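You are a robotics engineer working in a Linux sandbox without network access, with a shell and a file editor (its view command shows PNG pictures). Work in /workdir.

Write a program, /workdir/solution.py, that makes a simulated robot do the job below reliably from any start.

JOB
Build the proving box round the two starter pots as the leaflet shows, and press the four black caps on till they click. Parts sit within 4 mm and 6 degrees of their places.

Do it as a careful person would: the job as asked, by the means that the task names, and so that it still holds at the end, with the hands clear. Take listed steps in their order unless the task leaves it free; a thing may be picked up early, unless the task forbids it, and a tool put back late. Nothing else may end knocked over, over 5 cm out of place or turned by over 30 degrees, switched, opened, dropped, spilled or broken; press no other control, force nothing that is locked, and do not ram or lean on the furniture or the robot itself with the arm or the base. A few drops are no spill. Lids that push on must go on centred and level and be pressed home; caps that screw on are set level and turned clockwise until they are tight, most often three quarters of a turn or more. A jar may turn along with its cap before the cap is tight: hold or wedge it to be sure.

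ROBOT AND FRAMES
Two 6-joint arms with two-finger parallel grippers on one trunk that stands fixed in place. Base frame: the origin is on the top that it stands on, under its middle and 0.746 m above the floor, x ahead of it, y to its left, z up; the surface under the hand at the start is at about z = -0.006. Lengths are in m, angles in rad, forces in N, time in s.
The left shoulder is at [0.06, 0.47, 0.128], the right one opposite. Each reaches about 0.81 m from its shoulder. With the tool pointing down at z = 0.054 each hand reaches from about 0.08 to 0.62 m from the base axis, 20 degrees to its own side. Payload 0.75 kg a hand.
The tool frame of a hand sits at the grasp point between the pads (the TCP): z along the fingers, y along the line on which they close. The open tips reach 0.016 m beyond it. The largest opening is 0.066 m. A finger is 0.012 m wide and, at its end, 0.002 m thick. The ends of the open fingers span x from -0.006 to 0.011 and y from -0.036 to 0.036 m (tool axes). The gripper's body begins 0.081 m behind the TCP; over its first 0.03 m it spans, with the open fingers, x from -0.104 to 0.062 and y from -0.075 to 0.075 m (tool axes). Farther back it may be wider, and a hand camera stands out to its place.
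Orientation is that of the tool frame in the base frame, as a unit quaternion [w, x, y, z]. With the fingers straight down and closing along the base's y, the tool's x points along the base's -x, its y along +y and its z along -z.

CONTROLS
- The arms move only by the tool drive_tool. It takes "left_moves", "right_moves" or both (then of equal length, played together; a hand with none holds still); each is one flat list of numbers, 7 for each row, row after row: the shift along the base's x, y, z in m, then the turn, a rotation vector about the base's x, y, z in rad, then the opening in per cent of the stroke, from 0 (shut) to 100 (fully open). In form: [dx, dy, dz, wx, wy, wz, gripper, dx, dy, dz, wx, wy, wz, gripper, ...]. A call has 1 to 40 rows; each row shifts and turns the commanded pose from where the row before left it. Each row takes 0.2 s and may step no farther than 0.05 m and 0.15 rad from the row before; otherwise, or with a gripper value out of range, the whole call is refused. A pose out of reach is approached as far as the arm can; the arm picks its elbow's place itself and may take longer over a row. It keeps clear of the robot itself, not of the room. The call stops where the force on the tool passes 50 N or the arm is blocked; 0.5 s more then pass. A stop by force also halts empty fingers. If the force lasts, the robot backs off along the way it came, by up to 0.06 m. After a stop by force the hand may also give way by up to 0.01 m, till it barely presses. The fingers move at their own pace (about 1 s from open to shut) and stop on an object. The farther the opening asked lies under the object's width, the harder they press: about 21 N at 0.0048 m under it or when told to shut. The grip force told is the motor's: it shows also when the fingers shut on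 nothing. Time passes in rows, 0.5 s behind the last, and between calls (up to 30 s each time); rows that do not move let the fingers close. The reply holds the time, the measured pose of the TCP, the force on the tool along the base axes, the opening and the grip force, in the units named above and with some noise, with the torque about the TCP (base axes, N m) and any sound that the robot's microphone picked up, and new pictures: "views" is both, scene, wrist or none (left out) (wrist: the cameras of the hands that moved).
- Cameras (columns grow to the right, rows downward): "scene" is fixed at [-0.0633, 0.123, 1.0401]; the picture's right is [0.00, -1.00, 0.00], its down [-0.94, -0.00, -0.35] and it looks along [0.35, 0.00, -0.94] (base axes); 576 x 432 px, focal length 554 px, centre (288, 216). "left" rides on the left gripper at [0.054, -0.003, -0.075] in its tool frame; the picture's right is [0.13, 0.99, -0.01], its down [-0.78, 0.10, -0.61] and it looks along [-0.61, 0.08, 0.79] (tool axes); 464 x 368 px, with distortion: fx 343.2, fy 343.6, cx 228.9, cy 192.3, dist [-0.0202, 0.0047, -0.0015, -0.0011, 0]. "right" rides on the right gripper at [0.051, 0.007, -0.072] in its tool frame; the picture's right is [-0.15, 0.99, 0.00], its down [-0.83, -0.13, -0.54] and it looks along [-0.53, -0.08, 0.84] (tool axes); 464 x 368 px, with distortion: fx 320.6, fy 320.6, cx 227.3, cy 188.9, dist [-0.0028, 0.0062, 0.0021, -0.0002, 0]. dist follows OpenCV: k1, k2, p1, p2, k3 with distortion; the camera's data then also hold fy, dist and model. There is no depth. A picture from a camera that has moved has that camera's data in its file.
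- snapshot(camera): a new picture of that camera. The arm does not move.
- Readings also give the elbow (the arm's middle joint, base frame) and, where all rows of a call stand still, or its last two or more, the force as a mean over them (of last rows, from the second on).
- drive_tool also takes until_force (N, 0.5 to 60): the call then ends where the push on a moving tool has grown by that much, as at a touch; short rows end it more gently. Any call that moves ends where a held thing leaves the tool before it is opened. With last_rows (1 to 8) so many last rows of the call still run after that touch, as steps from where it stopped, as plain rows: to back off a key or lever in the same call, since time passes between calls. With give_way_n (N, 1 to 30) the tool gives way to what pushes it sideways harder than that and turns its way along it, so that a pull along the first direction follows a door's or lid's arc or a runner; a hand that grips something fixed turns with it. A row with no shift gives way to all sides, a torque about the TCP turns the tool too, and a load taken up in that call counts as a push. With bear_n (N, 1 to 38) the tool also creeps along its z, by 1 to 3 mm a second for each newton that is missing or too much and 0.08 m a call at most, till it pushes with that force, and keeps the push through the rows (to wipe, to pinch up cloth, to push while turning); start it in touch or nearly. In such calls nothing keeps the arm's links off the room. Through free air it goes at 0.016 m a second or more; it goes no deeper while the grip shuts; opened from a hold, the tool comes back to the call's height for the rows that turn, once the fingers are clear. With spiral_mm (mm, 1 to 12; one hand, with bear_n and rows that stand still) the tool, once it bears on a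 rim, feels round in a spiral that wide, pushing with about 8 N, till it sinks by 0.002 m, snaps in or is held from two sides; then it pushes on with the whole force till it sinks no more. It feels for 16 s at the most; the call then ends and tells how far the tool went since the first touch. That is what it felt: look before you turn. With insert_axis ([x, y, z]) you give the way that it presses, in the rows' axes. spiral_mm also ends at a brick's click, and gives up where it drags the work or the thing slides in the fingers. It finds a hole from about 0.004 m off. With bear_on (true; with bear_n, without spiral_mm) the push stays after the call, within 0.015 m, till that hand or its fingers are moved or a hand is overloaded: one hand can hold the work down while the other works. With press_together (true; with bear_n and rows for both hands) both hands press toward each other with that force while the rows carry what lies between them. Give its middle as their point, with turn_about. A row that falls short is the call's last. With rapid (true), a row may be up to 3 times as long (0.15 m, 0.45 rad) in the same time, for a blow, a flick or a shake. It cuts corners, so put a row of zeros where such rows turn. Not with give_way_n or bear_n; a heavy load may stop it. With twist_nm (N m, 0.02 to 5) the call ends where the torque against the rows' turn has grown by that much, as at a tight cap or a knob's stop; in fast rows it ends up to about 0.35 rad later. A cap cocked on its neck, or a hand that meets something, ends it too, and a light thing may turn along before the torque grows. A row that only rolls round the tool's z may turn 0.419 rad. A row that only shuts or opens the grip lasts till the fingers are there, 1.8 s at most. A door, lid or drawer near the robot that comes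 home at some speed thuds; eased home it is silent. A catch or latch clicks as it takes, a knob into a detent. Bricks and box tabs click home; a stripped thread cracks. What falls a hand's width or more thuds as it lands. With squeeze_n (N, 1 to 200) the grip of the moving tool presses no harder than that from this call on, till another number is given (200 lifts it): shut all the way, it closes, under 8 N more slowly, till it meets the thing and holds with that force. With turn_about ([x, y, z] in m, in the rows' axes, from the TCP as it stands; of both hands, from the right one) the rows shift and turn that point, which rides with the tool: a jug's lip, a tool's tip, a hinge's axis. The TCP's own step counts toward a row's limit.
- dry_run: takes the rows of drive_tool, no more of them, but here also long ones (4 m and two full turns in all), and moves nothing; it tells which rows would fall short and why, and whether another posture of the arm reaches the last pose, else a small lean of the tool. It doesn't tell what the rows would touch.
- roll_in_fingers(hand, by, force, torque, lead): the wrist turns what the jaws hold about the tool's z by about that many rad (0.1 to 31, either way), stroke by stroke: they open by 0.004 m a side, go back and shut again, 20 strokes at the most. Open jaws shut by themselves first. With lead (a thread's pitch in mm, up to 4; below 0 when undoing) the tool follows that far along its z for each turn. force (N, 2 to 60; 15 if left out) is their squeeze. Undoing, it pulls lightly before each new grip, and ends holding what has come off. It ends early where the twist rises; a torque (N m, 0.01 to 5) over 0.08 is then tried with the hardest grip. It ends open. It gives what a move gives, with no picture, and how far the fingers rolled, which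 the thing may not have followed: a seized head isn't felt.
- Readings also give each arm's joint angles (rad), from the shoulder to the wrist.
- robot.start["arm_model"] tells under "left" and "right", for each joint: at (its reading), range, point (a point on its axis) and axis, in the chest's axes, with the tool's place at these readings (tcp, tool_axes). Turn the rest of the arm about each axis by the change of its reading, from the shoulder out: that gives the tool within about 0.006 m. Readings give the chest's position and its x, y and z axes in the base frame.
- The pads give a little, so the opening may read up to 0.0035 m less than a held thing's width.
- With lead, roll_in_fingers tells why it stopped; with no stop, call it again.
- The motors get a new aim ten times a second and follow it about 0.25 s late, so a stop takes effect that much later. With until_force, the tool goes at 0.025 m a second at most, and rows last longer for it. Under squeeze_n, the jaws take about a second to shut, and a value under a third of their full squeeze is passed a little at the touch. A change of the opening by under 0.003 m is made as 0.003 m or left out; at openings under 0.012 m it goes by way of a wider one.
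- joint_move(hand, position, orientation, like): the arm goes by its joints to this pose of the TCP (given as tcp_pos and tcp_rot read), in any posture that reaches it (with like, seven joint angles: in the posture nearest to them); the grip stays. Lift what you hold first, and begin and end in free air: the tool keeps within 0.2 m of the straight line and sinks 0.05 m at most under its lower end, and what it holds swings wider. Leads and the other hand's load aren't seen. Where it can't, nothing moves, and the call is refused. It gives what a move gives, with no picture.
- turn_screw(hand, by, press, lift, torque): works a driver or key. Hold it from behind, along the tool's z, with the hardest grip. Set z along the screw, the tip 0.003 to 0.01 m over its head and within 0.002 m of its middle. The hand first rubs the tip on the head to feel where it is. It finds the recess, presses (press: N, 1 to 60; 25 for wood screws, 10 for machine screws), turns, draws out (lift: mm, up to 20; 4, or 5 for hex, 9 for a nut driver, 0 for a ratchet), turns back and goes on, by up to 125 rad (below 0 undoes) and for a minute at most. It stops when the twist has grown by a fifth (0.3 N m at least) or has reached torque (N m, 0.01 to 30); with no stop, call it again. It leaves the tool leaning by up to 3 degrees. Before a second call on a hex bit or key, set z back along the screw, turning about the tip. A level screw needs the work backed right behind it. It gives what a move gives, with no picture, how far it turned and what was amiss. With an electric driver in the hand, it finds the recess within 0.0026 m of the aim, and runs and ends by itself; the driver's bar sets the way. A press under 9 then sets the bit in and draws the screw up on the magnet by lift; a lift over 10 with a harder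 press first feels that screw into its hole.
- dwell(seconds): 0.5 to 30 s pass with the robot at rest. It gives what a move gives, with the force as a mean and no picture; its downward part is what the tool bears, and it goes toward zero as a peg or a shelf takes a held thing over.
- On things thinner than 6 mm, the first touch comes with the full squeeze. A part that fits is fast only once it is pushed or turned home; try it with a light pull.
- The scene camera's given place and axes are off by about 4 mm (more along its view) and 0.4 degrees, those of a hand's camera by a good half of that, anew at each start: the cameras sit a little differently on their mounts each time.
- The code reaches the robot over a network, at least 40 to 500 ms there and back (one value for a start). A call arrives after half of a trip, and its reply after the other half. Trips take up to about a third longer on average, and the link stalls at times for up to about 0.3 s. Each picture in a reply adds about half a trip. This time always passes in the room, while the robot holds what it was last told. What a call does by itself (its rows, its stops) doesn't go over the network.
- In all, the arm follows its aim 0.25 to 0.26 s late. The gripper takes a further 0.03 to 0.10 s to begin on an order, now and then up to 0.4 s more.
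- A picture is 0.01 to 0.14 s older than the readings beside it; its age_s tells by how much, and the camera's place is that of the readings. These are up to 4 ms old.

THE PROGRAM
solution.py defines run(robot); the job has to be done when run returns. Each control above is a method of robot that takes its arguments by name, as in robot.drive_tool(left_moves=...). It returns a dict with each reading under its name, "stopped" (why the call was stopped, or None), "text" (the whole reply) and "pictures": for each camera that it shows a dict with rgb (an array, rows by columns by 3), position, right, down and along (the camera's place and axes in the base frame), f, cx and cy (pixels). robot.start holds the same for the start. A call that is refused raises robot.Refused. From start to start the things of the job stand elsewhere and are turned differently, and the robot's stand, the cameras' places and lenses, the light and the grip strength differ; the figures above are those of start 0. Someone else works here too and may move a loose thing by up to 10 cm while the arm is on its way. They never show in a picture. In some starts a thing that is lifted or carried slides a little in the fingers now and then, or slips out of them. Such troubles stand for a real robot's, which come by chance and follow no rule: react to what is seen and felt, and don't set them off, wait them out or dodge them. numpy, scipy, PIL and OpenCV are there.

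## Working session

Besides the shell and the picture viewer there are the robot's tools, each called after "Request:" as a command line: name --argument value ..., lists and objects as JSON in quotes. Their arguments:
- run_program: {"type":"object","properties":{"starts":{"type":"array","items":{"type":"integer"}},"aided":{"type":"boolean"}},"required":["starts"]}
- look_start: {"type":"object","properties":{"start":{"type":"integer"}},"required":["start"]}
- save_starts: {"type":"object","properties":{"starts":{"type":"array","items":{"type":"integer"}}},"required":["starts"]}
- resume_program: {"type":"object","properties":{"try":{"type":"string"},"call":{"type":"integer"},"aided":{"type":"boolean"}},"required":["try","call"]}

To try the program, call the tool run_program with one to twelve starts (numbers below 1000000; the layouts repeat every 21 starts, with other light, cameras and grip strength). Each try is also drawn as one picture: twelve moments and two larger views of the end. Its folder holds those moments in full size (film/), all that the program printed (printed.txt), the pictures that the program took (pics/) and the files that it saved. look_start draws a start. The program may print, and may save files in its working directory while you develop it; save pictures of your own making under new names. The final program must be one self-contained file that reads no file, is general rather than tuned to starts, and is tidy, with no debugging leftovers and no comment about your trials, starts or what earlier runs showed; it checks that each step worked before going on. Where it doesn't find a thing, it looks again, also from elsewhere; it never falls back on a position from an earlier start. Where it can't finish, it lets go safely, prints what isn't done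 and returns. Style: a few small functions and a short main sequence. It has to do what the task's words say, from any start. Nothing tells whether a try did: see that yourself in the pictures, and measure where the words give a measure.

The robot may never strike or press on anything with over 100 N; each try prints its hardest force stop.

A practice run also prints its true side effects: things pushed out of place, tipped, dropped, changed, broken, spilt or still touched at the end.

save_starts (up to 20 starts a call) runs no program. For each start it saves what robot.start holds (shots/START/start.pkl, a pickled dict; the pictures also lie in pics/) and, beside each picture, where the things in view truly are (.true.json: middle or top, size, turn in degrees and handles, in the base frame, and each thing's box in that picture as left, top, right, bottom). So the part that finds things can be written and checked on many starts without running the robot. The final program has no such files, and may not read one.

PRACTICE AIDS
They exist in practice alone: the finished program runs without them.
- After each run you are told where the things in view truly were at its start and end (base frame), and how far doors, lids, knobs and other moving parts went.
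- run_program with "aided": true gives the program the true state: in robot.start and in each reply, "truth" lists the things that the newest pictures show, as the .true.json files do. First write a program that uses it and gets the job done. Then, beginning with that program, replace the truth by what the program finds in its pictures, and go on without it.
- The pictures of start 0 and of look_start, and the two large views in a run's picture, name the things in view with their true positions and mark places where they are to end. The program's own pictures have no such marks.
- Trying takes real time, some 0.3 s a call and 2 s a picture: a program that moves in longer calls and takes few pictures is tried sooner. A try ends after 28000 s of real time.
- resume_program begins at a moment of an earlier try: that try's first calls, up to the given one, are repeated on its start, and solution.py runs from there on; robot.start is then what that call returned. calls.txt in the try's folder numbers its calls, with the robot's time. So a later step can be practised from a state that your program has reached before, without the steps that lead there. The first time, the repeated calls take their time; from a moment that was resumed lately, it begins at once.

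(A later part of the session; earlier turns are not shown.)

```bash
cd /workdir && cat src/a_math.py src/b_shapes.py src/c_world.py
```

```text
"""Builds the proving box round the two starter pots with two soft arms.

Every part has a model made of convex pieces. The edges of these models are fitted to the
pictures, and one Kalman filter holds the parts' poses together with the errors of the arms
and cameras. One hand carries a part while the camera of the other one watches it.
"""
import os

os.environ.setdefault("OPENBLAS_NUM_THREADS", "1")

import copy
import functools
import itertools
import math
from types import SimpleNamespace

import cv2
import numpy as np
from scipy.optimize import linear_sum_assignment
from scipy.spatial import ConvexHull, cKDTree
from scipy.spatial.transform import Rotation
from scipy.special import ndtr

cv2.setNumThreads(1)

MM = 0.001
DEG = math.pi / 180
EX, EY, EZ = np.eye(3)
RANDOM = np.random.default_rng(0)
norm = np.linalg.norm


class Trouble(Exception):
    """A step did not work."""


# ---------------------------------------------------------------- geometry

def unit(vectors):
    return vectors / (norm(vectors, axis=-1, keepdims=True) + 1e-12)


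def rot(vector):
    return cv2.Rodrigues(np.asarray(vector, float))[0]


def rotvec(matrix):
    return Rotation.from_matrix(matrix[:3, :3]).as_rotvec()


def frame(position=(0, 0, 0), axes=None):
    pose = np.eye(4)
    pose[:3, 3] = position
    if axes is not None:
        pose[:3, :3] = axes
    return pose


def turn(vector):
    return frame(axes=rot(vector))


def inverse(pose):
    return frame(-pose[:3, 3] @ pose[:3, :3], pose[:3, :3].T)


def apply(pose, points):
    return np.asarray(points) @ pose[:3, :3].T + pose[:3, 3]


def difference(goal, pose):
    """The shift and the turn, along and about the base axes, that lead from pose to goal."""
    return np.r_[goal[:3, 3] - pose[:3, 3], rotvec(goal[:3, :3] @ pose[:3, :3].T)]


def stepped(pose, step):
    return frame(pose[:3, 3] + step[:3], rot(step[3:]) @ pose[:3, :3])


def raised(pose, height):
    return frame(height * EZ) @ pose


def backed(pose, distance):
    return pose @ frame(-distance * EZ)


def heading(pose):
    return math.atan2(pose[1, 0], pose[0, 0])


def adjoint(pose):
    x, y, z = pose[:3, 3]
    matrix = np.zeros((6, 6))
    matrix[:3, :3] = matrix[3:, 3:] = pose[:3, :3]
    matrix[:3, 3:] = np.array([[0, -z, y], [z, 0, -x], [-y, x, 0]]) @ pose[:3, :3]
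    return matrix


# ---------------------------------------------------------------- kinematics

UPPER_ARM, FOREARM, HAND = np.array([0.0595, 0, 0.3]), 0.3, 0.1998
JOINT_AXES = (2, 1, 1, 2, 1, 2)
JOINT_PLACES = ((0, 0, 0), (0, 0, 0), UPPER_ARM, (0, 0, FOREARM), (0, 0, 0), (0, 0, 0))
DOWN = np.diag([-1.0, 1.0, -1.0])


def joint_frames(shoulder, angles):
    """The frames of the six joints and, last, of the tool."""
    pose, frames = frame(shoulder), []
    for (x, y, z), axis, angle in zip(JOINT_PLACES, JOINT_AXES, angles):
        c, s = math.cos(angle), math.sin(angle)
        if axis == 2:
            pose = pose @ [[c, -s, 0, x], [s, c, 0, y], [0, 0, 1, z], [0, 0, 0, 1]]
        else:
            pose = pose @ [[c, 0, s, x], [0, 1, 0, y], [-s, 0, c, z], [0, 0, 0, 1]]
        frames.append(pose)
    return frames + [pose @ frame(HAND * EZ)]


def tool_pose(shoulder, angles):
    return joint_frames(shoulder, angles)[-1]


def jacobian(shoulder, angles, point=(0, 0, 0)):
    frames = joint_frames(shoulder, angles)
    axes = np.array([pose[:3, axis] for pose, axis in zip(frames, JOINT_AXES)])
    levers = point - np.array([pose[:3, 3] for pose in frames[:6]])
    return np.hstack([np.cross(axes, levers), axes]).T


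def joint_angles(shoulder, pose):
    """The elbow-up posture that puts the tool at pose, or None."""
    x, y, z = pose[:3, 3] - HAND * pose[:3, 2] - shoulder
    upper, crook = math.hypot(*UPPER_ARM), math.atan2(UPPER_ARM[0], UPPER_ARM[2])
    cosine = (x * x + y * y + z * z - upper ** 2 - FOREARM ** 2) / (2 * upper * FOREARM)
    if abs(cosine) > 1:
        return None
    bend, waist = math.acos(cosine), math.atan2(y, x)
    pitch = math.atan2(math.hypot(x, y), z) - math.atan2(FOREARM * math.sin(bend), upper + FOREARM * cosine)
    wrist = (rot(EZ * waist) @ rot(EY * (pitch + bend))).T @ pose[:3, :3]
    return np.array([waist, pitch - crook, bend + crook, math.atan2(wrist[1, 2], wrist[0, 2]),
                     math.atan2(math.hypot(wrist[0, 2], wrist[1, 2]), wrist[2, 2]),
                     math.atan2(wrist[2, 1], -wrist[2, 0])])


def gravity_torques(shoulder, angles):
    """Roughly what the arm's own weight puts on each joint."""
    frames = joint_frames(shoulder, angles)
    masses = ((1, (0.02, 0, 0.22), 0.8), (2, (0, 0, 0.19), 0.73), (5, (-0.01, 0, 0.09), 0.87))
    torques = np.zeros(6)
    for link, middle, mass in masses:
        for joint in range(link + 1):
            lever = apply(frames[link], middle) - frames[joint][:3, 3]
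            axis = frames[joint][:3, JOINT_AXES[joint]]
            torques[joint] += 9.81 * mass * (lever[0] * axis[1] - lever[1] * axis[0])
    return torques


# ---------------------------------------------------------------- shapes

# Log brightness, red less green and green less blue of each material, and how much they vary.
MATERIALS = {
    "unknown": ((-0.6, 0.05, 0.1), (1.5, 0.6, 0.6)),
    "table": ((-0.33, 0.14, 0.3), (0.22, 0.07, 0.13)),
    "mat": ((-0.7, -0.13, -0.075), (0.2, 0.035, 0.03)),
    "holder": ((-0.9, -0.13, -0.075), (0.25, 0.04, 0.035)),
    "black": ((-1.15, -0.01, -0.04), (0.25, 0.05, 0.04)),
    "hole": ((-1.5, 0.18, 0.15), (0.35, 0.13, 0.17)),
    "walnut": ((-0.93, 0.3, 0.11), (0.25, 0.09, 0.09)),
    "beech": ((-0.48, 0.26, 0.34), (0.24, 0.08, 0.14)),
    "groove": ((-1.1, 0.25, 0.22), (0.3, 0.1, 0.14)),
    "white": ((-0.05, 0.01, 0.01), (0.2, 0.04, 0.05)),
    "steel": ((-0.45, 0.04, 0.04), (0.3, 0.07, 0.08)),
    "green": ((-0.72, -0.29, 0.13), (0.2, 0.08, 0.06)),
    "red": ((-0.62, 0.92, 0.02), (0.2, 0.2, 0.26)),
    "blue": ((-0.58, -0.36, -0.37), (0.18, 0.14, 0.09)),
    "jar": ((-0.55, 0.09, 0.08), (0.25, 0.1, 0.1)),
    "glass": ((-0.47, -0.22, -0.085), (0.18, 0.035, 0.03)),
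}
MATERIAL = {name: number for number, name in enumerate(MATERIALS)}
COLOURS, COLOUR_SPREADS = np.array(list(MATERIALS.values())).transpose(1, 0, 2)


def piece(corners, material, face=None, sharp=True, margin=1.5):
    """A convex piece (mm). Only sharp pieces lend their edges; with face, only that face's."""
    return SimpleNamespace(corners=np.array(corners, float) * MM, material=MATERIAL[material],
                           face=face, sharp=sharp, margin=margin * MM)


def span(middle, half):
    return middle - half, middle + half


def block(x, y, z, material, **options):
    ranges = [span(0, side) if np.isscalar(side) else side for side in (x, y, z)]
    return piece(list(itertools.product(*ranges)), material, **options)


def drum(radius, z, material, at=(0, 0), **options):
    radii = np.broadcast_to(radius, len(z))
    sides = 12 if max(radii) < 6 else 20 if max(radii) < 20 else 28
    angles = np.arange(sides) * 2 * math.pi / sides
    radii = radii * (1 + 3.3 / sides ** 2)
    corners = [(at[0] + r * math.cos(a), at[1] + r * math.sin(a), h) for r, h in zip(radii, z) for a in angles]
    return piece(corners, material, **options)


def hull_faces(corners):
    """The planes of a convex piece, and its edges as (end, end, plane, plane)."""
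    hull = ConvexHull(corners)
    normals = hull.equations[:, :3]
    firsts, face_of = np.unique((normals @ normals.T > 1 - 1e-7).argmax(1), return_inverse=True)
    edges = [(*corners[np.intersect1d(hull.simplices[a], hull.simplices[b])], face_of[a], face_of[b])
             for a, others in enumerate(hull.neighbors) for b in others if face_of[a] < face_of[b]]
    return hull.equations[firsts], edges


def surface_points(pieces, spacing):
    points = []
    for item in pieces:
        for triangle in item.corners[ConvexHull(item.corners).simplices]:
            count = int(2 * norm(np.ptp(triangle, axis=0)) / spacing) + 1
            a, b = np.triu_indices(count + 1)
            points.append(np.c_[a, b - a, count - b] / count @ triangle)
    points = np.vstack([item.corners for item in pieces] + points)
    return points[np.unique(np.round(points / spacing) @ (1, 1e3, 1e6), return_index=True)[1]]


class Shape:
    """A union of convex pieces with points spread along their edges, and a cloud over their faces."""

    def __init__(self, *pieces, grain=4):
        self.pieces, self.cloud = pieces, surface_points(pieces, grain * MM)
        planes, rows = [], []
        for number, item in enumerate(pieces):
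            faces, edges = hull_faces(item.corners)
            for start, end, a, b in edges if item.sharp else ():
                if item.face is None or max(faces[[a, b], :3] @ item.face) > 0.999:
                    rows += self.edge_rows(start, end, item.margin, len(planes) + a, len(planes) + b, len(rows))
            planes += [(*face, number) for face in faces]
        self.planes, self.owner = np.array(planes)[:, :4], np.array(planes)[:, 4].astype(int)
        self.firsts = np.searchsorted(self.owner, np.arange(len(pieces)))
        self.materials = np.array([item.material for item in pieces])
        rows = np.array(rows).reshape(-1, 9)
        self.points, self.strides = rows[:, :3], rows[:, 3:6]
        self.faces, self.lines = rows[:, 6:8].astype(int), rows[:, 8].astype(int)
        self.corners = np.vstack([item.corners for item in pieces])
        self.low, self.high = self.corners.min(0), self.corners.max(0)
        self.middle, self.radius = (self.low + self.high) / 2, norm(self.high - self.low) / 2

    @staticmethod
    def edge_rows(start, end, margin, face_a, face_b, line):
        length = norm(end - start)
        used = max(length - 2 * margin, min(length, 3 * MM))
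        count = int(np.clip(round(used / (3.5 * MM)), 1, 24))
        stride = unit(end - start) * used / count
        return [(*((start + end) / 2 + stride * (k - (count - 1) / 2)), *stride, face_a, face_b, line)
                for k in range(count)]

    def contour(self, eye):
        """The numbers of the points on the outlines and creases that face the eye."""
        front, normals = (self.planes @ np.append(eye, 1) > 0)[self.faces], self.planes[self.faces, :3]
        crease = front.all(1) & ((normals[:, 0] * normals[:, 1]).sum(1) < 0.5)
        return np.flatnonzero(crease | (front[:, 0] != front[:, 1]))

    def cast(self, eye, rays):
        """How far each ray goes till it meets the shape, and the plane that it meets."""
        reach, met = np.full(len(rays), np.inf), np.zeros(len(rays), int)
        slabs = (np.stack([self.low, self.high]) - eye)[:, None] / (rays + 1e-12)
        near = np.flatnonzero(np.maximum(slabs.min(0).max(1), 0) <= slabs.max(0).min(1))
        if len(near):
            rates = (self.planes[:, :3] @ rays[near].T + 1e-12).astype(np.float32)
            times = -(self.planes @ np.append(eye, 1)).astype(np.float32)[:, None] / rates
            entries, exits = np.where(rates < 0, times, -np.inf), np.where(rates < 0, np.inf, times)
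            for first, last in zip(self.firsts, [*self.firsts[1:], len(self.planes)]):
                entry = entries[first:last].max(0)
                hit = (entry > 0) & (entry <= exits[first:last].min(0)) & (entry < reach[near])
                reach[near[hit]], met[near[hit]] = entry[hit], first + entries[first:last, hit].argmax(0)
        return reach, met


def fence(x, y, width, z, material, **options):
    """Four walls with these outer half sizes."""
    return [block(*sides, z, material, **options) for sign in (-1, 1)
            for sides in ((x, span(sign * (y - width / 2), width / 2)), (span(sign * (x - width / 2), width / 2), y))]


def top_mark(x, y, height, material):
    return block(x, y, (height - 0.2, height + 0.05), material, face=EZ)


def round_hole(radius, height, at):
    return drum(radius, (height - 0.2, height + 0.05), "hole", at, face=EZ)


def pot_shape(colour):
    return Shape(drum(25, (0, 49), "jar"), drum(26.2, (49, 61.3), colour), top_mark(20.2, 7.8, 61.3, "white"))


def sheet_shape(half, material):
    outline = ((half - 2, 0), (half, 2), (half, 95), (half - 2, 97))
    return Shape(piece([(side * x, y, z) for side in (-1, 1) for y in (-1.5, 1.5) for x, z in outline], material, margin=3))


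def finger_shape(side):
    blade = [(8, 0, 17), (-2, 0, 17), (8, 1.2, 17), (-2, 1.2, 17),
             (24.6, 8.5, -66), (-30, 8.2, -66), (26.7, 32, -66), (-30, 32, -66)]
    root = [(16, 8, -30), (16, 30, -30), (24, 4, -50), (27, 13, -46), (27, 42, -46),
            (27, 42, -66), (-30, 42, -66), (-30, 9, -66)]
    return Shape(piece(np.array(blade) * (1, side, 1), "black"),
                 piece(np.array(root) * (1, side, 1), "black", sharp=False), grain=7)


def limb_shape(*boxes, grain):
    return Shape(*[block(*box, "black", sharp=False) for box in boxes], grain=grain)


CORNERS = ((-85, -50), (85, -50), (85, 50), (-85, 50))
BOARD, TENON, POST_TOP, PIN_TOP, LID_TOP, SHELF_TOP, MAT_TOP = 30, 16, 113.7, 133, 6, 22.6, 10
RING, VENT = 38, (0, 30)

BASE = Shape(block(110, 75, (0, BOARD), "walnut", face=EZ, margin=4),
             *fence(54.2, 30.2, 3.4, (BOARD, 34.6), "white", face=EZ, margin=5),
             *fence(72.2, 39.2, 3.4, (BOARD, 34.6), "white", face=EZ, margin=5),
             *[top_mark(span(x, 6.15), span(y, 6.15), BOARD, "hole") for x, y in CORNERS])
DISH = Shape(block(49.8, 26, (0, 15.5), "steel", face=EZ, margin=7))
SHELF = Shape(block(68, 35, (SHELF_TOP - 5, SHELF_TOP), "beech", face=EZ), block(4.8, 21.5, (SHELF_TOP, 49), "beech"),
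              *[block(span(x, 5), 35, (0, SHELF_TOP - 5), "beech") for x in (-63, 63)],
              *[top_mark(span(x, 15.8), span(y, 2.7), SHELF_TOP, "hole") for x in (-RING, RING) for y in (-12, 0, 12)])
RYE, WHEAT = pot_shape("red"), pot_shape("blue")
POST = Shape(block(9.95, 9.95, (TENON, POST_TOP), "beech"), block(5.6, 5.6, (0, TENON), "beech"),
             drum((4, 4, 2.1), (POST_TOP, 128, PIN_TOP), "steel"),
             block((9.8, 10), 2.65, (TENON, POST_TOP), "groove", face=EX),
             block(2.65, (9.8, 10), (TENON, POST_TOP), "groove", face=EY),
             top_mark((5.1, 10), 2.65, POST_TOP, "groove"), top_mark(2.65, (5.1, 10), POST_TOP, "groove"))
PANEL, PANE = sheet_shape(44.3, "green"), sheet_shape(79.3, "glass")
LID = Shape(block(100, 64.9, (0, LID_TOP), "beech"), block(29.4, span(-16, 6.1), (LID_TOP, 31.5), "walnut", margin=3),
            *[round_hole(4.5, LID_TOP, corner) for corner in CORNERS], round_hole(2.9, LID_TOP, VENT))
CAP = Shape(drum((9.9, 9.9, 8), (0, 15, 16.5), "black"))
THERMOMETER = Shape(drum(15.8, (42, 56), "steel"), drum((0.7, 2, 2), (0, 4, 42), "steel"))

TUBE = Shape(drum(7, (0, 31), "holder"), round_hole(3, 31, (0, 0)))
LEAFLET = Shape(piece([(x, y + back, z) for x in (-209, 209) for y, z in ((0, 2), (135, 265)) for back in (0, 2)],
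                      "white", margin=5), grain=8)

FINGERS = {side: finger_shape(side) for side in (-1, 1)}
GRIPPER = limb_shape((32, 75, (-112, -66)), (32, 38, (-200, -112)), ((32, 64), 22, (-105, -64)),
                     ((-106, -32), 24, (-150, -81)), grain=15)
LIMBS = {1: limb_shape((22, 24, (0, 250)), ((-25, 80), 50, (250, 330)), grain=30),
         2: limb_shape((30, 45, (-30, 90)), (22, 24, (90, 200)), (30, 45, (200, 325)), grain=25), 6: GRIPPER}


# ---------------------------------------------------------------- what is known, and how well

class Numbers:
    """Some uncertain numbers that take up a slot of the filter's state."""

    def __init__(self, world, value, spread):
        self.world, self.value = world, np.array(value, float)
        size = len(world.covariance)
        self.slot = slice(size, size + len(spread))
        world.covariance = np.pad(world.covariance, (0, len(spread)))
        world.unknowns.append(self)
        self.loosen(spread)

    def loosen(self, spread, axes=None):
        root = np.diag(spread) if axes is None else axes @ np.diag(spread)
        self.world.covariance[self.slot, self.slot] += root @ root.T

    def derive(self, rows):
        """From now on the errors of these numbers are rows times the state's errors."""
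        covariance = self.world.covariance
        covariance[self.slot] = rows @ covariance
        covariance[:, self.slot] = covariance @ rows.T

    def rows(self):
        return np.eye(len(self.world.covariance))[self.slot]

    def nudged(self, value, step):
        return value + step


class Link(Numbers):
    """An uncertain rigid offset."""

    def __init__(self, world, pose=np.eye(4), spread=np.zeros(6)):
        super().__init__(world, pose, spread)

    def nudged(self, value, step):
        return value @ frame(step[:3], rot(step[3:]))

    def extend(self, pose, motion):
        pose = pose @ self.value
        if motion is not None:
            motion[:, self.slot] += adjoint(pose)
        return pose


class Offset:
    """A rigid offset that is known."""

    def __init__(self, pose):
        self.value = pose

    def extend(self, pose, motion):
        return pose @ self.value


class Posture:
    """An arm's joint readings; each joint is off by a constant and sags under its load."""

    def __init__(self, shoulder, errors, readings):
        self.shoulder, self.errors, self.readings = shoulder, errors, readings
        self.effect = np.hstack([np.eye(6), np.diag(gravity_torques(shoulder, readings))])
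        self.basis = self.tool = self.rates = None

    @property
    def angles(self):
        return self.readings + self.effect @ self.errors.value

    def extend(self, pose, motion):
        if self.basis is not self.errors.value:
            self.basis, self.tool = self.errors.value, tool_pose(self.shoulder, self.angles)
            self.rates = jacobian(self.shoulder, self.angles) @ self.effect
        if motion is not None:
            motion[:, self.errors.slot] += self.rates
        return self.tool


class Body:
    """Something whose pose is the end of a chain of postures, links and offsets."""

    def __init__(self, world, chain, shape=None, sized=False):
        self.world, self.chain, self.shape, self.sized = world, chain, shape, sized

    def locate(self, motion=None):
        pose = np.eye(4)
        for item in self.chain:
            pose = item.extend(pose, motion)
        return pose

    pose = property(locate)

    @property
    def scale(self):
        return self.world.scale if self.sized else 1.0

    @property
    def middle(self):
        return apply(self.pose, self.shape.middle * self.scale)

    def motion(self):
        """How the body moves (a twist in the base frame) with each number of the state."""
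        motion = np.zeros((6, len(self.world.covariance)))
        self.locate(motion)
        return motion

    def loosen(self, shift, twist, about=None):
        """Adds doubt (mm, degrees) along and about the axes of a frame: by default level, at the origin."""
        about = frame(self.pose[:3, 3]) if about is None else about
        spread = np.r_[np.broadcast_to(shift, 3) * MM, np.broadcast_to(twist, 3) * DEG]
        self.chain[-1].loosen(spread, adjoint(inverse(self.pose) @ about))

    def put(self, pose, parent):
        """Says that the body is at pose and moves with parent."""
        link = self.chain[-1]
        self.chain, link.value = parent.chain + [link], inverse(parent.pose) @ pose
        link.derive(0 * link.rows())

    def attach(self, parent):
        """Lets the body move with parent from now on; what is known of it stays."""
        pose, link = self.pose, self.chain[-1]
        link.derive(adjoint(inverse(pose)) @ (self.motion() - parent.motion()))
        self.chain, link.value = parent.chain + [link], inverse(parent.pose) @ pose

    def cloud(self):
        return apply(self.pose, self.shape.cloud * self.scale)

    def frozen(self):
        return SimpleNamespace(body=self, shape=self.shape, pose=self.pose, scale=self.scale)


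class World:
    """The state of the Kalman filter and the bodies that are known to be there."""

    def __init__(self):
        self.covariance, self.unknowns = np.zeros((0, 0)), []
        self.size = Numbers(self, [1.0], [0.05])
        self.table = Body(self, [Link(self, frame(-5 * MM * EZ), (0, 0, 6 * MM, 0.0005, 0.0005, 0))])
        self.bodies, self.arms = [], []

    @property
    def scale(self):
        return self.size.value[0]

    def remember(self):
        return [item.value for item in self.unknowns], self.covariance.copy()

    def recall(self, memory, step=None):
        values, covariance = memory
        self.covariance = covariance.copy()
        for item, value in zip(self.unknowns, values):
            item.value = value if step is None else item.nudged(value, step[item.slot])


def cast(solids, eye, rays):
    """What rays from eye meet first among frozen bodies."""
    hit = SimpleNamespace(reach=np.full(len(rays), np.inf), solid=np.full(len(rays), -1),
                          piece=np.full(len(rays), -1), material=np.zeros(len(rays), int),
                          normal=np.tile(EZ, (len(rays), 1)))
    for number, solid in enumerate(solids):
        shape, axes = solid.shape, solid.pose[:3, :3]
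        reach, plane = shape.cast((eye - solid.pose[:3, 3]) @ axes / solid.scale, rays @ axes / solid.scale)
        nearer = np.flatnonzero(reach < hit.reach)
        if len(nearer):
            plane = plane[nearer]
            hit.reach[nearer], hit.solid[nearer], hit.piece[nearer] = reach[nearer], number, shape.owner[plane]
            hit.material[nearer] = shape.materials[shape.owner[plane]]
            hit.normal[nearer] = shape.planes[plane, :3] @ axes.T
    return hit
```

```bash
cd /workdir && cat src/d_vision.py src/e_arm.py
```

```text
# ---------------------------------------------------------------- pictures

OPPONENTS = np.array([[1 / 3, 1 / 3, 1 / 3], [1, -1, 0], [0, 1, -1]], np.float32)
PEAKS = 6


def camera_pose(picture):
    left, _, right = np.linalg.svd(np.c_[picture["right"], picture["down"], picture["along"]])
    return frame(picture["position"], left @ right)


class View(Body):
    """A picture of a hand's camera without its lens distortion, and where it was taken."""

    def __init__(self, arm, slack, picture):
        super().__init__(arm.world, [arm.posture, slack, arm.mount])
        self.focal = np.array([picture["f"], picture.get("fy", picture["f"])])
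        self.centre = np.array([picture["cx"], picture["cy"]]) - 0.5
        self.size = np.array(picture["rgb"].shape[1::-1])
        lens = np.r_[np.c_[np.diag(self.focal), self.centre], [EZ]]
        maps = cv2.initUndistortRectifyMap(lens, np.array(picture.get("dist", np.zeros(5)), float), None, lens,
                                           self.size.tolist(), cv2.CV_32FC1)
        self.rgb = cv2.remap(picture["rgb"], *maps, cv2.INTER_CUBIC, borderMode=cv2.BORDER_REPLICATE).astype(np.float32)
        self.arm, self.fingers = arm, arm.fingers_at(arm.posture, slack)
        self.robot = self.fingers + [body for other in arm.world.arms if other is not arm for body in other.limbs]
        smooth = colour_of(cv2.GaussianBlur(self.rgb, (0, 0), 1.1)[::3])
        self.grain = np.median(abs(smooth[:, 2:] - smooth[:, :-2]), axis=(0, 1)) * 0.75 + 0.001

    def colours(self):
        """The picture in log opponent colours, with the black fingers as the standard."""
        colours = colour_of(cv2.GaussianBlur(self.rgb, (0, 0), 1.1))
        return colours + np.float32((-1.6, 0.03, -0.02) - np.median(colours[self.covered(self.fingers)][::9], axis=0))

    def covered(self, bodies, border=1):
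        """The pixels that these bodies take up."""
        mask, toward = np.zeros(self.rgb.shape[:2], np.uint8), inverse(self.pose)[2]
        for body in bodies:
            for item in body.shape.pieces:
                corners = apply(body.pose, item.corners * body.scale)
                if (corners @ toward[:3] + toward[3]).min() > 5 * MM:
                    cv2.fillConvexPoly(mask, cv2.convexHull(np.rint(self.project(corners)).astype(np.int32)), 1)
        return cv2.dilate(mask, np.ones((border, border), np.uint8)) > 0

    def project(self, points):
        local = apply(inverse(self.pose), points)
        return local[..., :2] / np.maximum(local[..., 2:], 1e-4) * self.focal + self.centre

    def rays(self, pixels):
        return unit(np.c_[(pixels - self.centre) / self.focal, np.ones(len(pixels))]) @ self.pose[:3, :3].T

    def shows(self, pixels, border=3):
        return ((pixels > border) & (pixels < self.size - 1 - border)).all(-1)

    def sample(self, pixels):
        grid = pixels.reshape(len(pixels), -1, 2).astype(np.float32)
        values = cv2.remap(self.rgb, grid, None, cv2.INTER_LINEAR, borderMode=cv2.BORDER_REPLICATE)
        return values.reshape(*pixels.shape[:-1], 3)

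    def scenery(self, body=None):
        """All that can hide something in this view; body comes first."""
        others = [other for other in self.world.bodies + self.robot if other is not body and other.shape is not PANE]
        return [item.frozen() for item in ([body] if body else []) + others]


def colour_of(rgb):
    return np.log(rgb + 10) @ OPPONENTS.T


def shaded(material, normal):
    """The colour of a material on a face that looks this way."""
    return COLOURS[material] + 0.45 * (np.maximum(normal[..., 2:], 0) - 1) * EX


def subset(record, chosen):
    return SimpleNamespace(**{name: values[chosen] for name, values in vars(record).items()})


def joined(records):
    return SimpleNamespace(**{name: np.concatenate([vars(item)[name] for item in records])
                              for name in vars(records[0])})


# ---------------------------------------------------------------- fitting edges

def facing_edges(view, body):
    """The points on the body's outline and creases that lie in the picture."""
    shape, pose = body.shape, body.pose
    index = shape.contour(apply(inverse(pose), view.pose[:3, 3]) / body.scale)
    points = apply(pose, shape.points[index] * body.scale)
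    pixels = view.project(points)
    strides = view.project(points + shape.strides[index] @ pose[:3, :3].T * 0.01) - pixels
    edges = SimpleNamespace(index=index, points=points, pixels=pixels, length=100 * norm(strides, axis=1),
                            along=unit(strides), across=unit(strides[:, ::-1] * (-1, 1)))
    return subset(edges, view.shows(pixels) & (edges.length > 0.5))


def visible_edges(view, body):
    """The edge points that nothing hides, with the change of colour to be expected across them."""
    edges, eye = facing_edges(view, body), view.pose[:3, 3]
    count = len(edges.index)
    rays = view.rays(np.vstack([edges.pixels - 1.2 * edges.across, edges.pixels + 1.2 * edges.across]))
    hit = cast(view.scenery(body) if count else [], eye, rays)
    toward = np.tile(edges.points - eye, (2, 1))
    beyond = np.minimum(hit.reach, 9)[:, None] * rays - toward
    own = (hit.solid == 0) & (hit.piece == np.tile(body.shape.owner[body.shape.faces[edges.index, 0]], 2))
    level = abs((beyond * hit.normal).sum(1)) < 0.3 * MM
    clear = own | level | ((beyond * hit.normal).sum(1) < 0) & ((beyond * rays).sum(1) > -3 * MM) | (hit.solid < 0)
    material, normal = hit.material.reshape(2, count), hit.normal.reshape(2, count, 3)
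    alike = material[0] == material[1]
    flush = alike & level.reshape(2, count).all(0) & ((normal[0] * normal[1]).sum(1) > 0.8)
    colour = shaded(material, normal)
    edges.change, edges.doubt = colour[1] - colour[0], np.hypot(*COLOUR_SPREADS[material])
    edges.weight = np.minimum(edges.length / 5, 1) * np.where(alike, 0.4, 1)
    edges.outline = (hit.solid.reshape(2, count) != 0).any(0)
    if body.shape is PANE:
        inward = np.diff(own.reshape(2, count).astype(float), axis=0).T
        edges.change, edges.doubt = inward * (-0.2, -0.09, -0.02), np.tile((0.15, 0.05, 0.15), (count, 1))
        flush |= alike
    return subset(edges, own.reshape(2, count).any(0) & clear.reshape(2, count).all(0) & ~flush)


def find_peaks(view, edges, reach):
    """Adds the places and strengths of the picture's likeliest edges across each model point."""
    steps = np.arange(-reach - 3, reach + 3.1, 0.5)
    sideways = np.linspace(-0.5, 0.5, 5) * np.clip(edges.length, 3, 9)[:, None]
    pixels = (edges.pixels[:, None, None] + steps[:, None, None] * edges.across[:, None, None]
              + sideways[:, None, :, None] * edges.along[:, None, None])
    profile = cv2.GaussianBlur(view.sample(pixels).mean(2), (9, 1), 1.4)
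    slope = (profile[:, 2:] - profile[:, :-2])[:, 4:-4]
    level = cv2.blur(profile, (25, 1))[:, 5:-5] + 10
    size = norm(slope @ OPPONENTS.T / view.grain, axis=2)
    before, here, after = size[:, :-2], size[:, 1:-1], size[:, 2:]
    places = steps[6:-6] + 0.25 * (after - before) / np.maximum(2 * here - before - after, 1e-6)
    change = (slope / level)[:, 1:-1] @ OPPONENTS.T
    power = ((change / view.grain) ** 2).sum(2)
    probe = change / edges.doubt[:, None] ** 2
    agreement = (probe * edges.change[:, None]).sum(2) / (norm(probe * edges.doubt[:, None], axis=2) + 1e-9)
    strength = (0.7 * power ** 2 / (power ** 2 + 200) + 0.3 * power / (power + 200)) * np.minimum(2 * ndtr(agreement), 1)
    strength *= (here > before) & (here >= after)
    best = np.argsort(-strength, axis=1)[:, :PEAKS + int(reach / 5)]
    edges.strengths = np.take_along_axis(strength, best, 1).astype(np.float32)
    edges.places = np.clip(np.take_along_axis(places, best, 1), -99, 99).astype(np.float32)


def pixel_rates(view, body, edges):
    """How far each edge point moves across its edge with each number of the state."""
    pose = view.pose
    local = apply(inverse(pose), edges.points)
    gains = edges.across * view.focal / local[:, 2:]
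    gains = np.c_[gains, -(gains * local[:, :2]).sum(1) / local[:, 2]] @ pose[:3, :3].T
    rates = np.hstack([gains, np.cross(edges.points, gains)]) @ (body.motion() - view.motion())
    if body.sized:
        rates[:, body.world.size.slot] += (gains * (edges.points - body.pose[:3, 3])).sum(1, keepdims=True) / body.scale
    return rates, norm(gains, axis=1)


def expected_edges(views, bodies, modes):
    """The visible edge points of each body in each view, and what they would tell about the modes."""
    for view, body in itertools.product(views, bodies):
        edges = visible_edges(view, body)
        if len(edges.index):
            rates, pixels_per_metre = pixel_rates(view, body, edges)
            lines = body.shape.lines[edges.index]
            shared = np.maximum(np.bincount(lines, edges.weight)[lines], 3)
            bias = 0.25 ** 2 + (0.15 * MM * pixels_per_metre) ** 2
            edges.rates, edges.precision = rates @ modes, edges.weight / (0.4 ** 2 + 0.5 * shared * bias)
            yield view, edges


def measure(views, bodies, modes, reach=None):
    """The expected edge points, each with the picture's edges near it."""
    pairs = list(expected_edges(views, bodies, modes))
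    if not pairs:
        return None
    if reach is None:
        reach = int(np.clip(3 * max(np.quantile(norm(edges.rates, axis=1), 0.9) for _, edges in pairs), 4, 60))
    for view, edges in pairs:
        find_peaks(view, edges, reach)
    return joined([edges for _, edges in pairs])


def matches(edges, shifts, width):
    """For shifted edge points: how well they meet the picture's edges, and where those are."""
    pulls = edges.strengths * np.exp(-0.5 * np.minimum(((edges.places - shifts[..., None].astype(np.float32))
                                                        / width) ** 2, 50))
    sharp = pulls * pulls + 1e-12
    return pulls.max(-1), (sharp * edges.places).sum(-1) / sharp.sum(-1)


def settle(edges, guesses, origin, widths, weight):
    """Moves each guess to the best fit nearby; also gives the fits' precision matrices."""
    for width in widths:
        quality, goals = matches(edges, (guesses - origin) @ edges.rates.T, width)
        weighted = (weight * quality / (quality + 0.15))[:, None] * edges.rates.T / max(width, 1) ** 2
        precisions = np.eye(len(origin)) + weighted @ edges.rates
        guesses = np.linalg.solve(precisions, weighted @ (goals + edges.rates @ origin)[..., None])[..., 0]
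    return guesses, precisions


def best_guess(edges):
    """Searches all that the filter holds possible for the best fit."""
    count = edges.rates.shape[1]
    blur = np.quantile(norm(edges.rates, axis=1), 0.9)
    share = min(1, 350 / len(edges.index))
    edges = subset(edges, RANDOM.random(len(edges.index)) < share)
    width = np.clip(blur / 4, 1, 3.5)
    guesses = RANDOM.standard_normal((int(np.clip(40 * blur ** 2, 100, 6000)), count))
    guesses *= RANDOM.uniform(0.3, 1.3, (len(guesses), 1))
    table = matches(edges, np.arange(-64, 65)[:, None] * np.ones(len(edges.index)), width)[0]
    cells = np.clip(guesses @ edges.rates.T + 64.5, 0, 128).astype(int)
    scores = table[cells, np.arange(len(edges.index))] @ edges.weight
    guesses = np.vstack([np.zeros(count), guesses[np.argsort(-scores)[:int(np.clip(5 * blur, 6, 40))]]])
    guesses = settle(edges, guesses, np.zeros(count), np.geomspace(width + 0.5, 0.9, 7), edges.weight)[0]
    scores = matches(edges, guesses @ edges.rates.T, 0.9)[0] @ edges.weight / share - 0.5 * (guesses ** 2).sum(1)
    return guesses[scores.argmax()]


def free_modes(views, bodies):
    """The independent ways, each of one standard deviation, in which the state can change these views."""
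    world = bodies[0].world
    motions = [item.motion() for item in [*views, *bodies]]
    rows = np.vstack([world.size.rows() * 0.1] + [motion - motions[0] for motion in motions[1:]])
    values, vectors = np.linalg.eigh(rows @ world.covariance @ rows.T)
    keep = values >= min(1e-9, values[-1])
    return world.covariance @ rows.T @ vectors[:, keep] / np.sqrt(values[keep])


def fit(views, bodies, needed=0.45):
    """Fits the bodies to the views and updates the filter if enough of their edges are found."""
    world = bodies[0].world
    memory, modes = world.remember(), free_modes(views, bodies)
    result = SimpleNamespace(good=False, support=0.0, amount=0.0, surprise=0.0)
    edges = measure(views, bodies, modes)
    if edges is None or edges.weight.sum() < 4:
        return result
    guess, origin = best_guess(edges), np.zeros(modes.shape[1])
    for _ in range(3):
        if abs(edges.rates @ (guess - origin)).max() > 1.5:
            world.recall(memory, modes @ guess)
            edges, origin = measure(views, bodies, modes, 5), guess
        if edges is None:
            world.recall(memory)
            return result
        (guess,), (precision,) = settle(edges, guess[None], origin, (1.3, 1.0, 0.8), edges.precision)
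    result.amount, result.surprise = edges.weight.sum(), norm(guess)
    result.support = matches(edges, edges.rates @ (guess - origin), 1.0)[0] @ edges.weight / result.amount
    result.good = result.support >= needed and result.amount >= 4
    world.recall(memory, modes @ guess if result.good else None)
    if result.good:
        world.covariance -= modes @ (np.eye(len(guess)) - np.linalg.inv(precision)) @ modes.T
    return result


# ---------------------------------------------------------------- the arms

SLACK = np.array([0.3 * MM] * 3 + [0.0015] * 3)
PLAY = np.array([5.2, 4.6, 4.5, 3, 3, 5]) / 1000
JUMP = np.array([4, 6, 5.5, 6, 7, 8]) / 1000
STIFFNESS = np.array([43, 265, 227, 78, 37, 10.4])
LOWEST = np.array([-2.0, -1.2, 0.5, -2.0, 0.25, -2.95])
HIGHEST = np.array([2.0, 1.17, 2.7, 2.0, 2.12, 2.95])
STROKE = 0.066
PINCH, TIP = np.array([[3, 0, 10], [3, 0, 17]]) * MM


class ArmModel:
    """Where an arm, its fingers and its camera truly are."""

    def __init__(self, world, name, start):
        self.world, self.name = world, name
        model = start["arm_model"][name]
        self.shoulder = np.add(model["point"][1], (0, 0, start["chest position"][2]))
        sign = np.sign(model["axis"][0][2])
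        self.signs = np.array([sign, 1, 1, sign, 1, sign])
        self.errors = Numbers(world, np.zeros(12), [0.015, 0.015, 0.025, 0.04, 0.03, 0.03] + [0.003] * 3 + [0.01] * 3)
        self.posture = Posture(self.shoulder, self.errors, self.readings(start))
        self.slack = Link(world, spread=SLACK)
        self.hand = Body(world, [self, self.slack])
        mount = inverse(tool_pose(self.shoulder, self.posture.readings)) @ camera_pose(start["pictures"][name])
        self.mount = Link(world, mount, [2 * MM, 2 * MM, 3 * MM] + [0.005] * 3)
        self.read(start)
        world.arms.append(self)

    def extend(self, pose, motion):
        return self.posture.extend(pose, motion)

    def readings(self, reply):
        """The joint angles, refined by the tool's position, which is told more finely."""
        angles = np.delete(reply[self.name + "_joint angles"], 2) * self.signs
        position = tool_pose(self.shoulder, angles)[:3, 3]
        rates = jacobian(self.shoulder, angles, position)[:3]
        return angles + rates.T @ np.linalg.solve(rates @ rates.T + 0.01 * np.eye(3),
                                                  reply[self.name + "_tcp_pos"] - position)

    def read(self, reply):
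        readings = self.readings(reply)
        kept = math.exp(-norm(readings - self.posture.readings) / 0.5)
        self.world.covariance[self.slack.slot] *= kept
        self.world.covariance[:, self.slack.slot] *= kept
        self.slack.value = stepped(frame(), kept * difference(self.slack.value, frame()))
        self.slack.loosen(SLACK * math.sqrt(1 - kept ** 2))
        self.posture = Posture(self.shoulder, self.errors, readings)
        self.gap = reply[self.name + "_finger_gap"]
        frames = joint_frames(self.shoulder, self.posture.angles)
        self.limbs = [Body(self.world, [Offset(frames[joint])], shape) for joint, shape in LIMBS.items()]
        self.limbs += self.fingers_at(self.posture, self.slack)

    def fingers_at(self, *chain):
        return [Body(self.world, [*chain, Offset(frame(side * self.gap / 2 * EY))], shape)
                for side, shape in FINGERS.items()]

    def as_read(self, angles):
        readings = angles + self.posture.readings - self.posture.angles
        return readings + angles - Posture(self.shoulder, self.errors, readings).angles

    def solve(self, pose):
        """The true joint angles for a pose of the tool, or None where it is out of comfortable reach."""
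        angles = joint_angles(self.shoulder, pose)
        return angles if angles is not None and (LOWEST < angles).all() and (angles < HIGHEST).all() else None

    def view_of(self, picture, lasting=False):
        """The picture as a view. A lasting view stays valid when the arm has moved on."""
        slack = self.slack
        if lasting:
            slack = Link(self.world, self.slack.value)
            slack.derive(self.slack.rows())
        self.view = View(self, slack, picture)
        return self.view


class Arm(ArmModel):
    """Drives an arm whose joints sag, trail their aims, and move in small jumps."""

    def __init__(self, robot, world, name):
        super().__init__(world, name, robot.start)
        self.robot, self.held, self.opening = robot, None, STROKE
        self.aim = tool_pose(self.shoulder, self.aim_for(self.posture.readings))
        self.view_of(robot.start["pictures"][name])
        self.sounds, self.intent = "", []
        self.home = self.solve(frame((0.3, 0.95 * self.shoulder[1], 0.3), DOWN))

    @property
    def other(self):
        return next(arm for arm in self.world.arms if arm is not self)

    def aim_for(self, readings, ways=0):
        """The aim under which joints that go these ways (-1 to 1) come to rest at these readings."""
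        torques = gravity_torques(self.shoulder, readings)
        return readings + (PLAY + 0.0008 * abs(torques)) * ways - 0.0026 * torques

    def look(self, lasting=False):
        return self.view_of(self.send([], views="wrist")["pictures"][self.name], lasting)

    def send(self, aims, **options):
        """Leads the aim through these joint angles, a row or more for each."""
        rows, percent = [], 100 * self.opening / STROKE
        for pose in (tool_pose(self.shoulder, angles) for angles in aims):
            step = difference(pose, self.aim)
            count = 1 + int(max(norm(step[:3]) / 0.049, norm(step[3:]) / 0.149))
            rows += [[*(step / count).tolist(), percent]] * count
            self.aim = pose
        rows.append([0, 0, 0, 0, 0, 0, percent])
        for first in range(0, len(rows), 40):
            reply = self.robot.drive_tool(**{self.name + "_moves": sum(rows[first:first + 40], [])}, **options)
            self.sounds += reply["text"]
            for arm in self.world.arms:
                arm.read(reply)
            if reply["stopped"]:
                self.aim = tool_pose(self.shoulder, self.aim_for(self.posture.readings))
                raise Trouble(f"the {self.name} arm was stopped: {reply['stopped']}")
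        return reply

    def follow(self, path, free=True):
        """Goes through true joint angles. In free air, where the joints end tells where the aim truly is."""
        before = last = self.posture.readings
        ways, aims = np.zeros(6), []
        for goal in map(self.as_read, path):
            ways, last = np.clip(ways + (goal - last) / 0.0015, -1, 1), goal
            aims.append(self.aim_for(goal, ways))
        self.send(aims)
        if free:
            now = self.posture.readings
            possible = np.clip(aims[-1], self.aim_for(now, -1.3), self.aim_for(now, 1.3))
            likely = np.where((abs(ways) > 0.9) & (abs(now - before) > 0.001), self.aim_for(now, ways), possible)
            self.aim = tool_pose(self.shoulder, aims[-1] + np.clip(0.4 * (likely - aims[-1]), -0.02, 0.02))

    def glide(self, goal, pace=12 * MM, free=True):
        """Moves the hand along a straight line, slowing down at the end."""
        start, unslack = self.hand.pose, inverse(self.slack.value)
        step = difference(goal, start)
        length = max(norm(step[:3]), 0.15 * norm(step[3:]))
        path = [joint_angles(self.shoulder, stepped(start, share * step) @ unslack) for share in eased(length / pace)]
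        if any(angles is None for angles in path):
            raise Trouble("out of reach")
        self.follow(path, free)

    def settle_at(self, goal, point, tolerances, height=0.0, tries=4):
        """Corrects the hand till a point of it is where a dip by height would bring it to goal."""
        for _ in range(tries):
            pose, angles = self.hand.pose @ frame(point), self.posture.angles
            rates, weights = jacobian(self.shoulder, angles, pose[:3, 3]), np.eye(6)
            weights[:, 2] = -rates[:, 1] / rates[2, 1]
            error = (weights @ difference(goal @ frame(point), pose) - (0, 0, height, 0, 0, 0)) / tolerances
            if norm(error) < 1:
                break
            self.follow([angles + surest_step(weights @ rates / tolerances[:, None], error)])

    def dip(self, depth, point):
        """Lowers a point of the hand by the shoulder alone, so that the other joints stay put."""
        angles = self.posture.angles
        step = -depth / jacobian(self.shoulder, angles, apply(self.hand.pose, point))[2, 1] * np.eye(6)[1]
        self.follow([angles + share * step for share in eased(depth / (5 * MM))], free=False)

    def bear(self, *forces):
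        """Lets the fingertips push straight down with these forces, one after the other."""
        rates = jacobian(self.shoulder, self.posture.angles, apply(self.hand.pose, TIP))[2]
        return self.send([self.aim_for(self.posture.readings) - force * rates / STIFFNESS for force in forces])

    def open_to(self, opening):
        self.opening = min(opening, STROKE)
        self.send([])


def surest_step(rates, error):
    """The step that mends an error best, given that each joint that moves adds an error of its own."""
    choices = []
    for used in list(itertools.product((0, 1), repeat=6))[1:]:
        step = np.linalg.solve((rates * used).T @ (rates * used) + 100 * np.eye(6), error @ rates * used)
        scatter = used * (0.002 ** 2 + 0.5 * np.maximum(JUMP - abs(step), 0) ** 2)
        choices.append((norm(rates @ step - error) ** 2 + (rates ** 2 @ scatter).sum(), step))
    return min(choices, key=lambda choice: choice[0])[1]


def eased(rows):
    """Shares of a way that takes so many rows at full pace, with a soft start and end."""
    count = 1 + int(1.5 * rows + min(2 * rows, 1.5))
    return (1 - np.cos(np.pi * np.arange(1, count + 1) / count)) / 2
```

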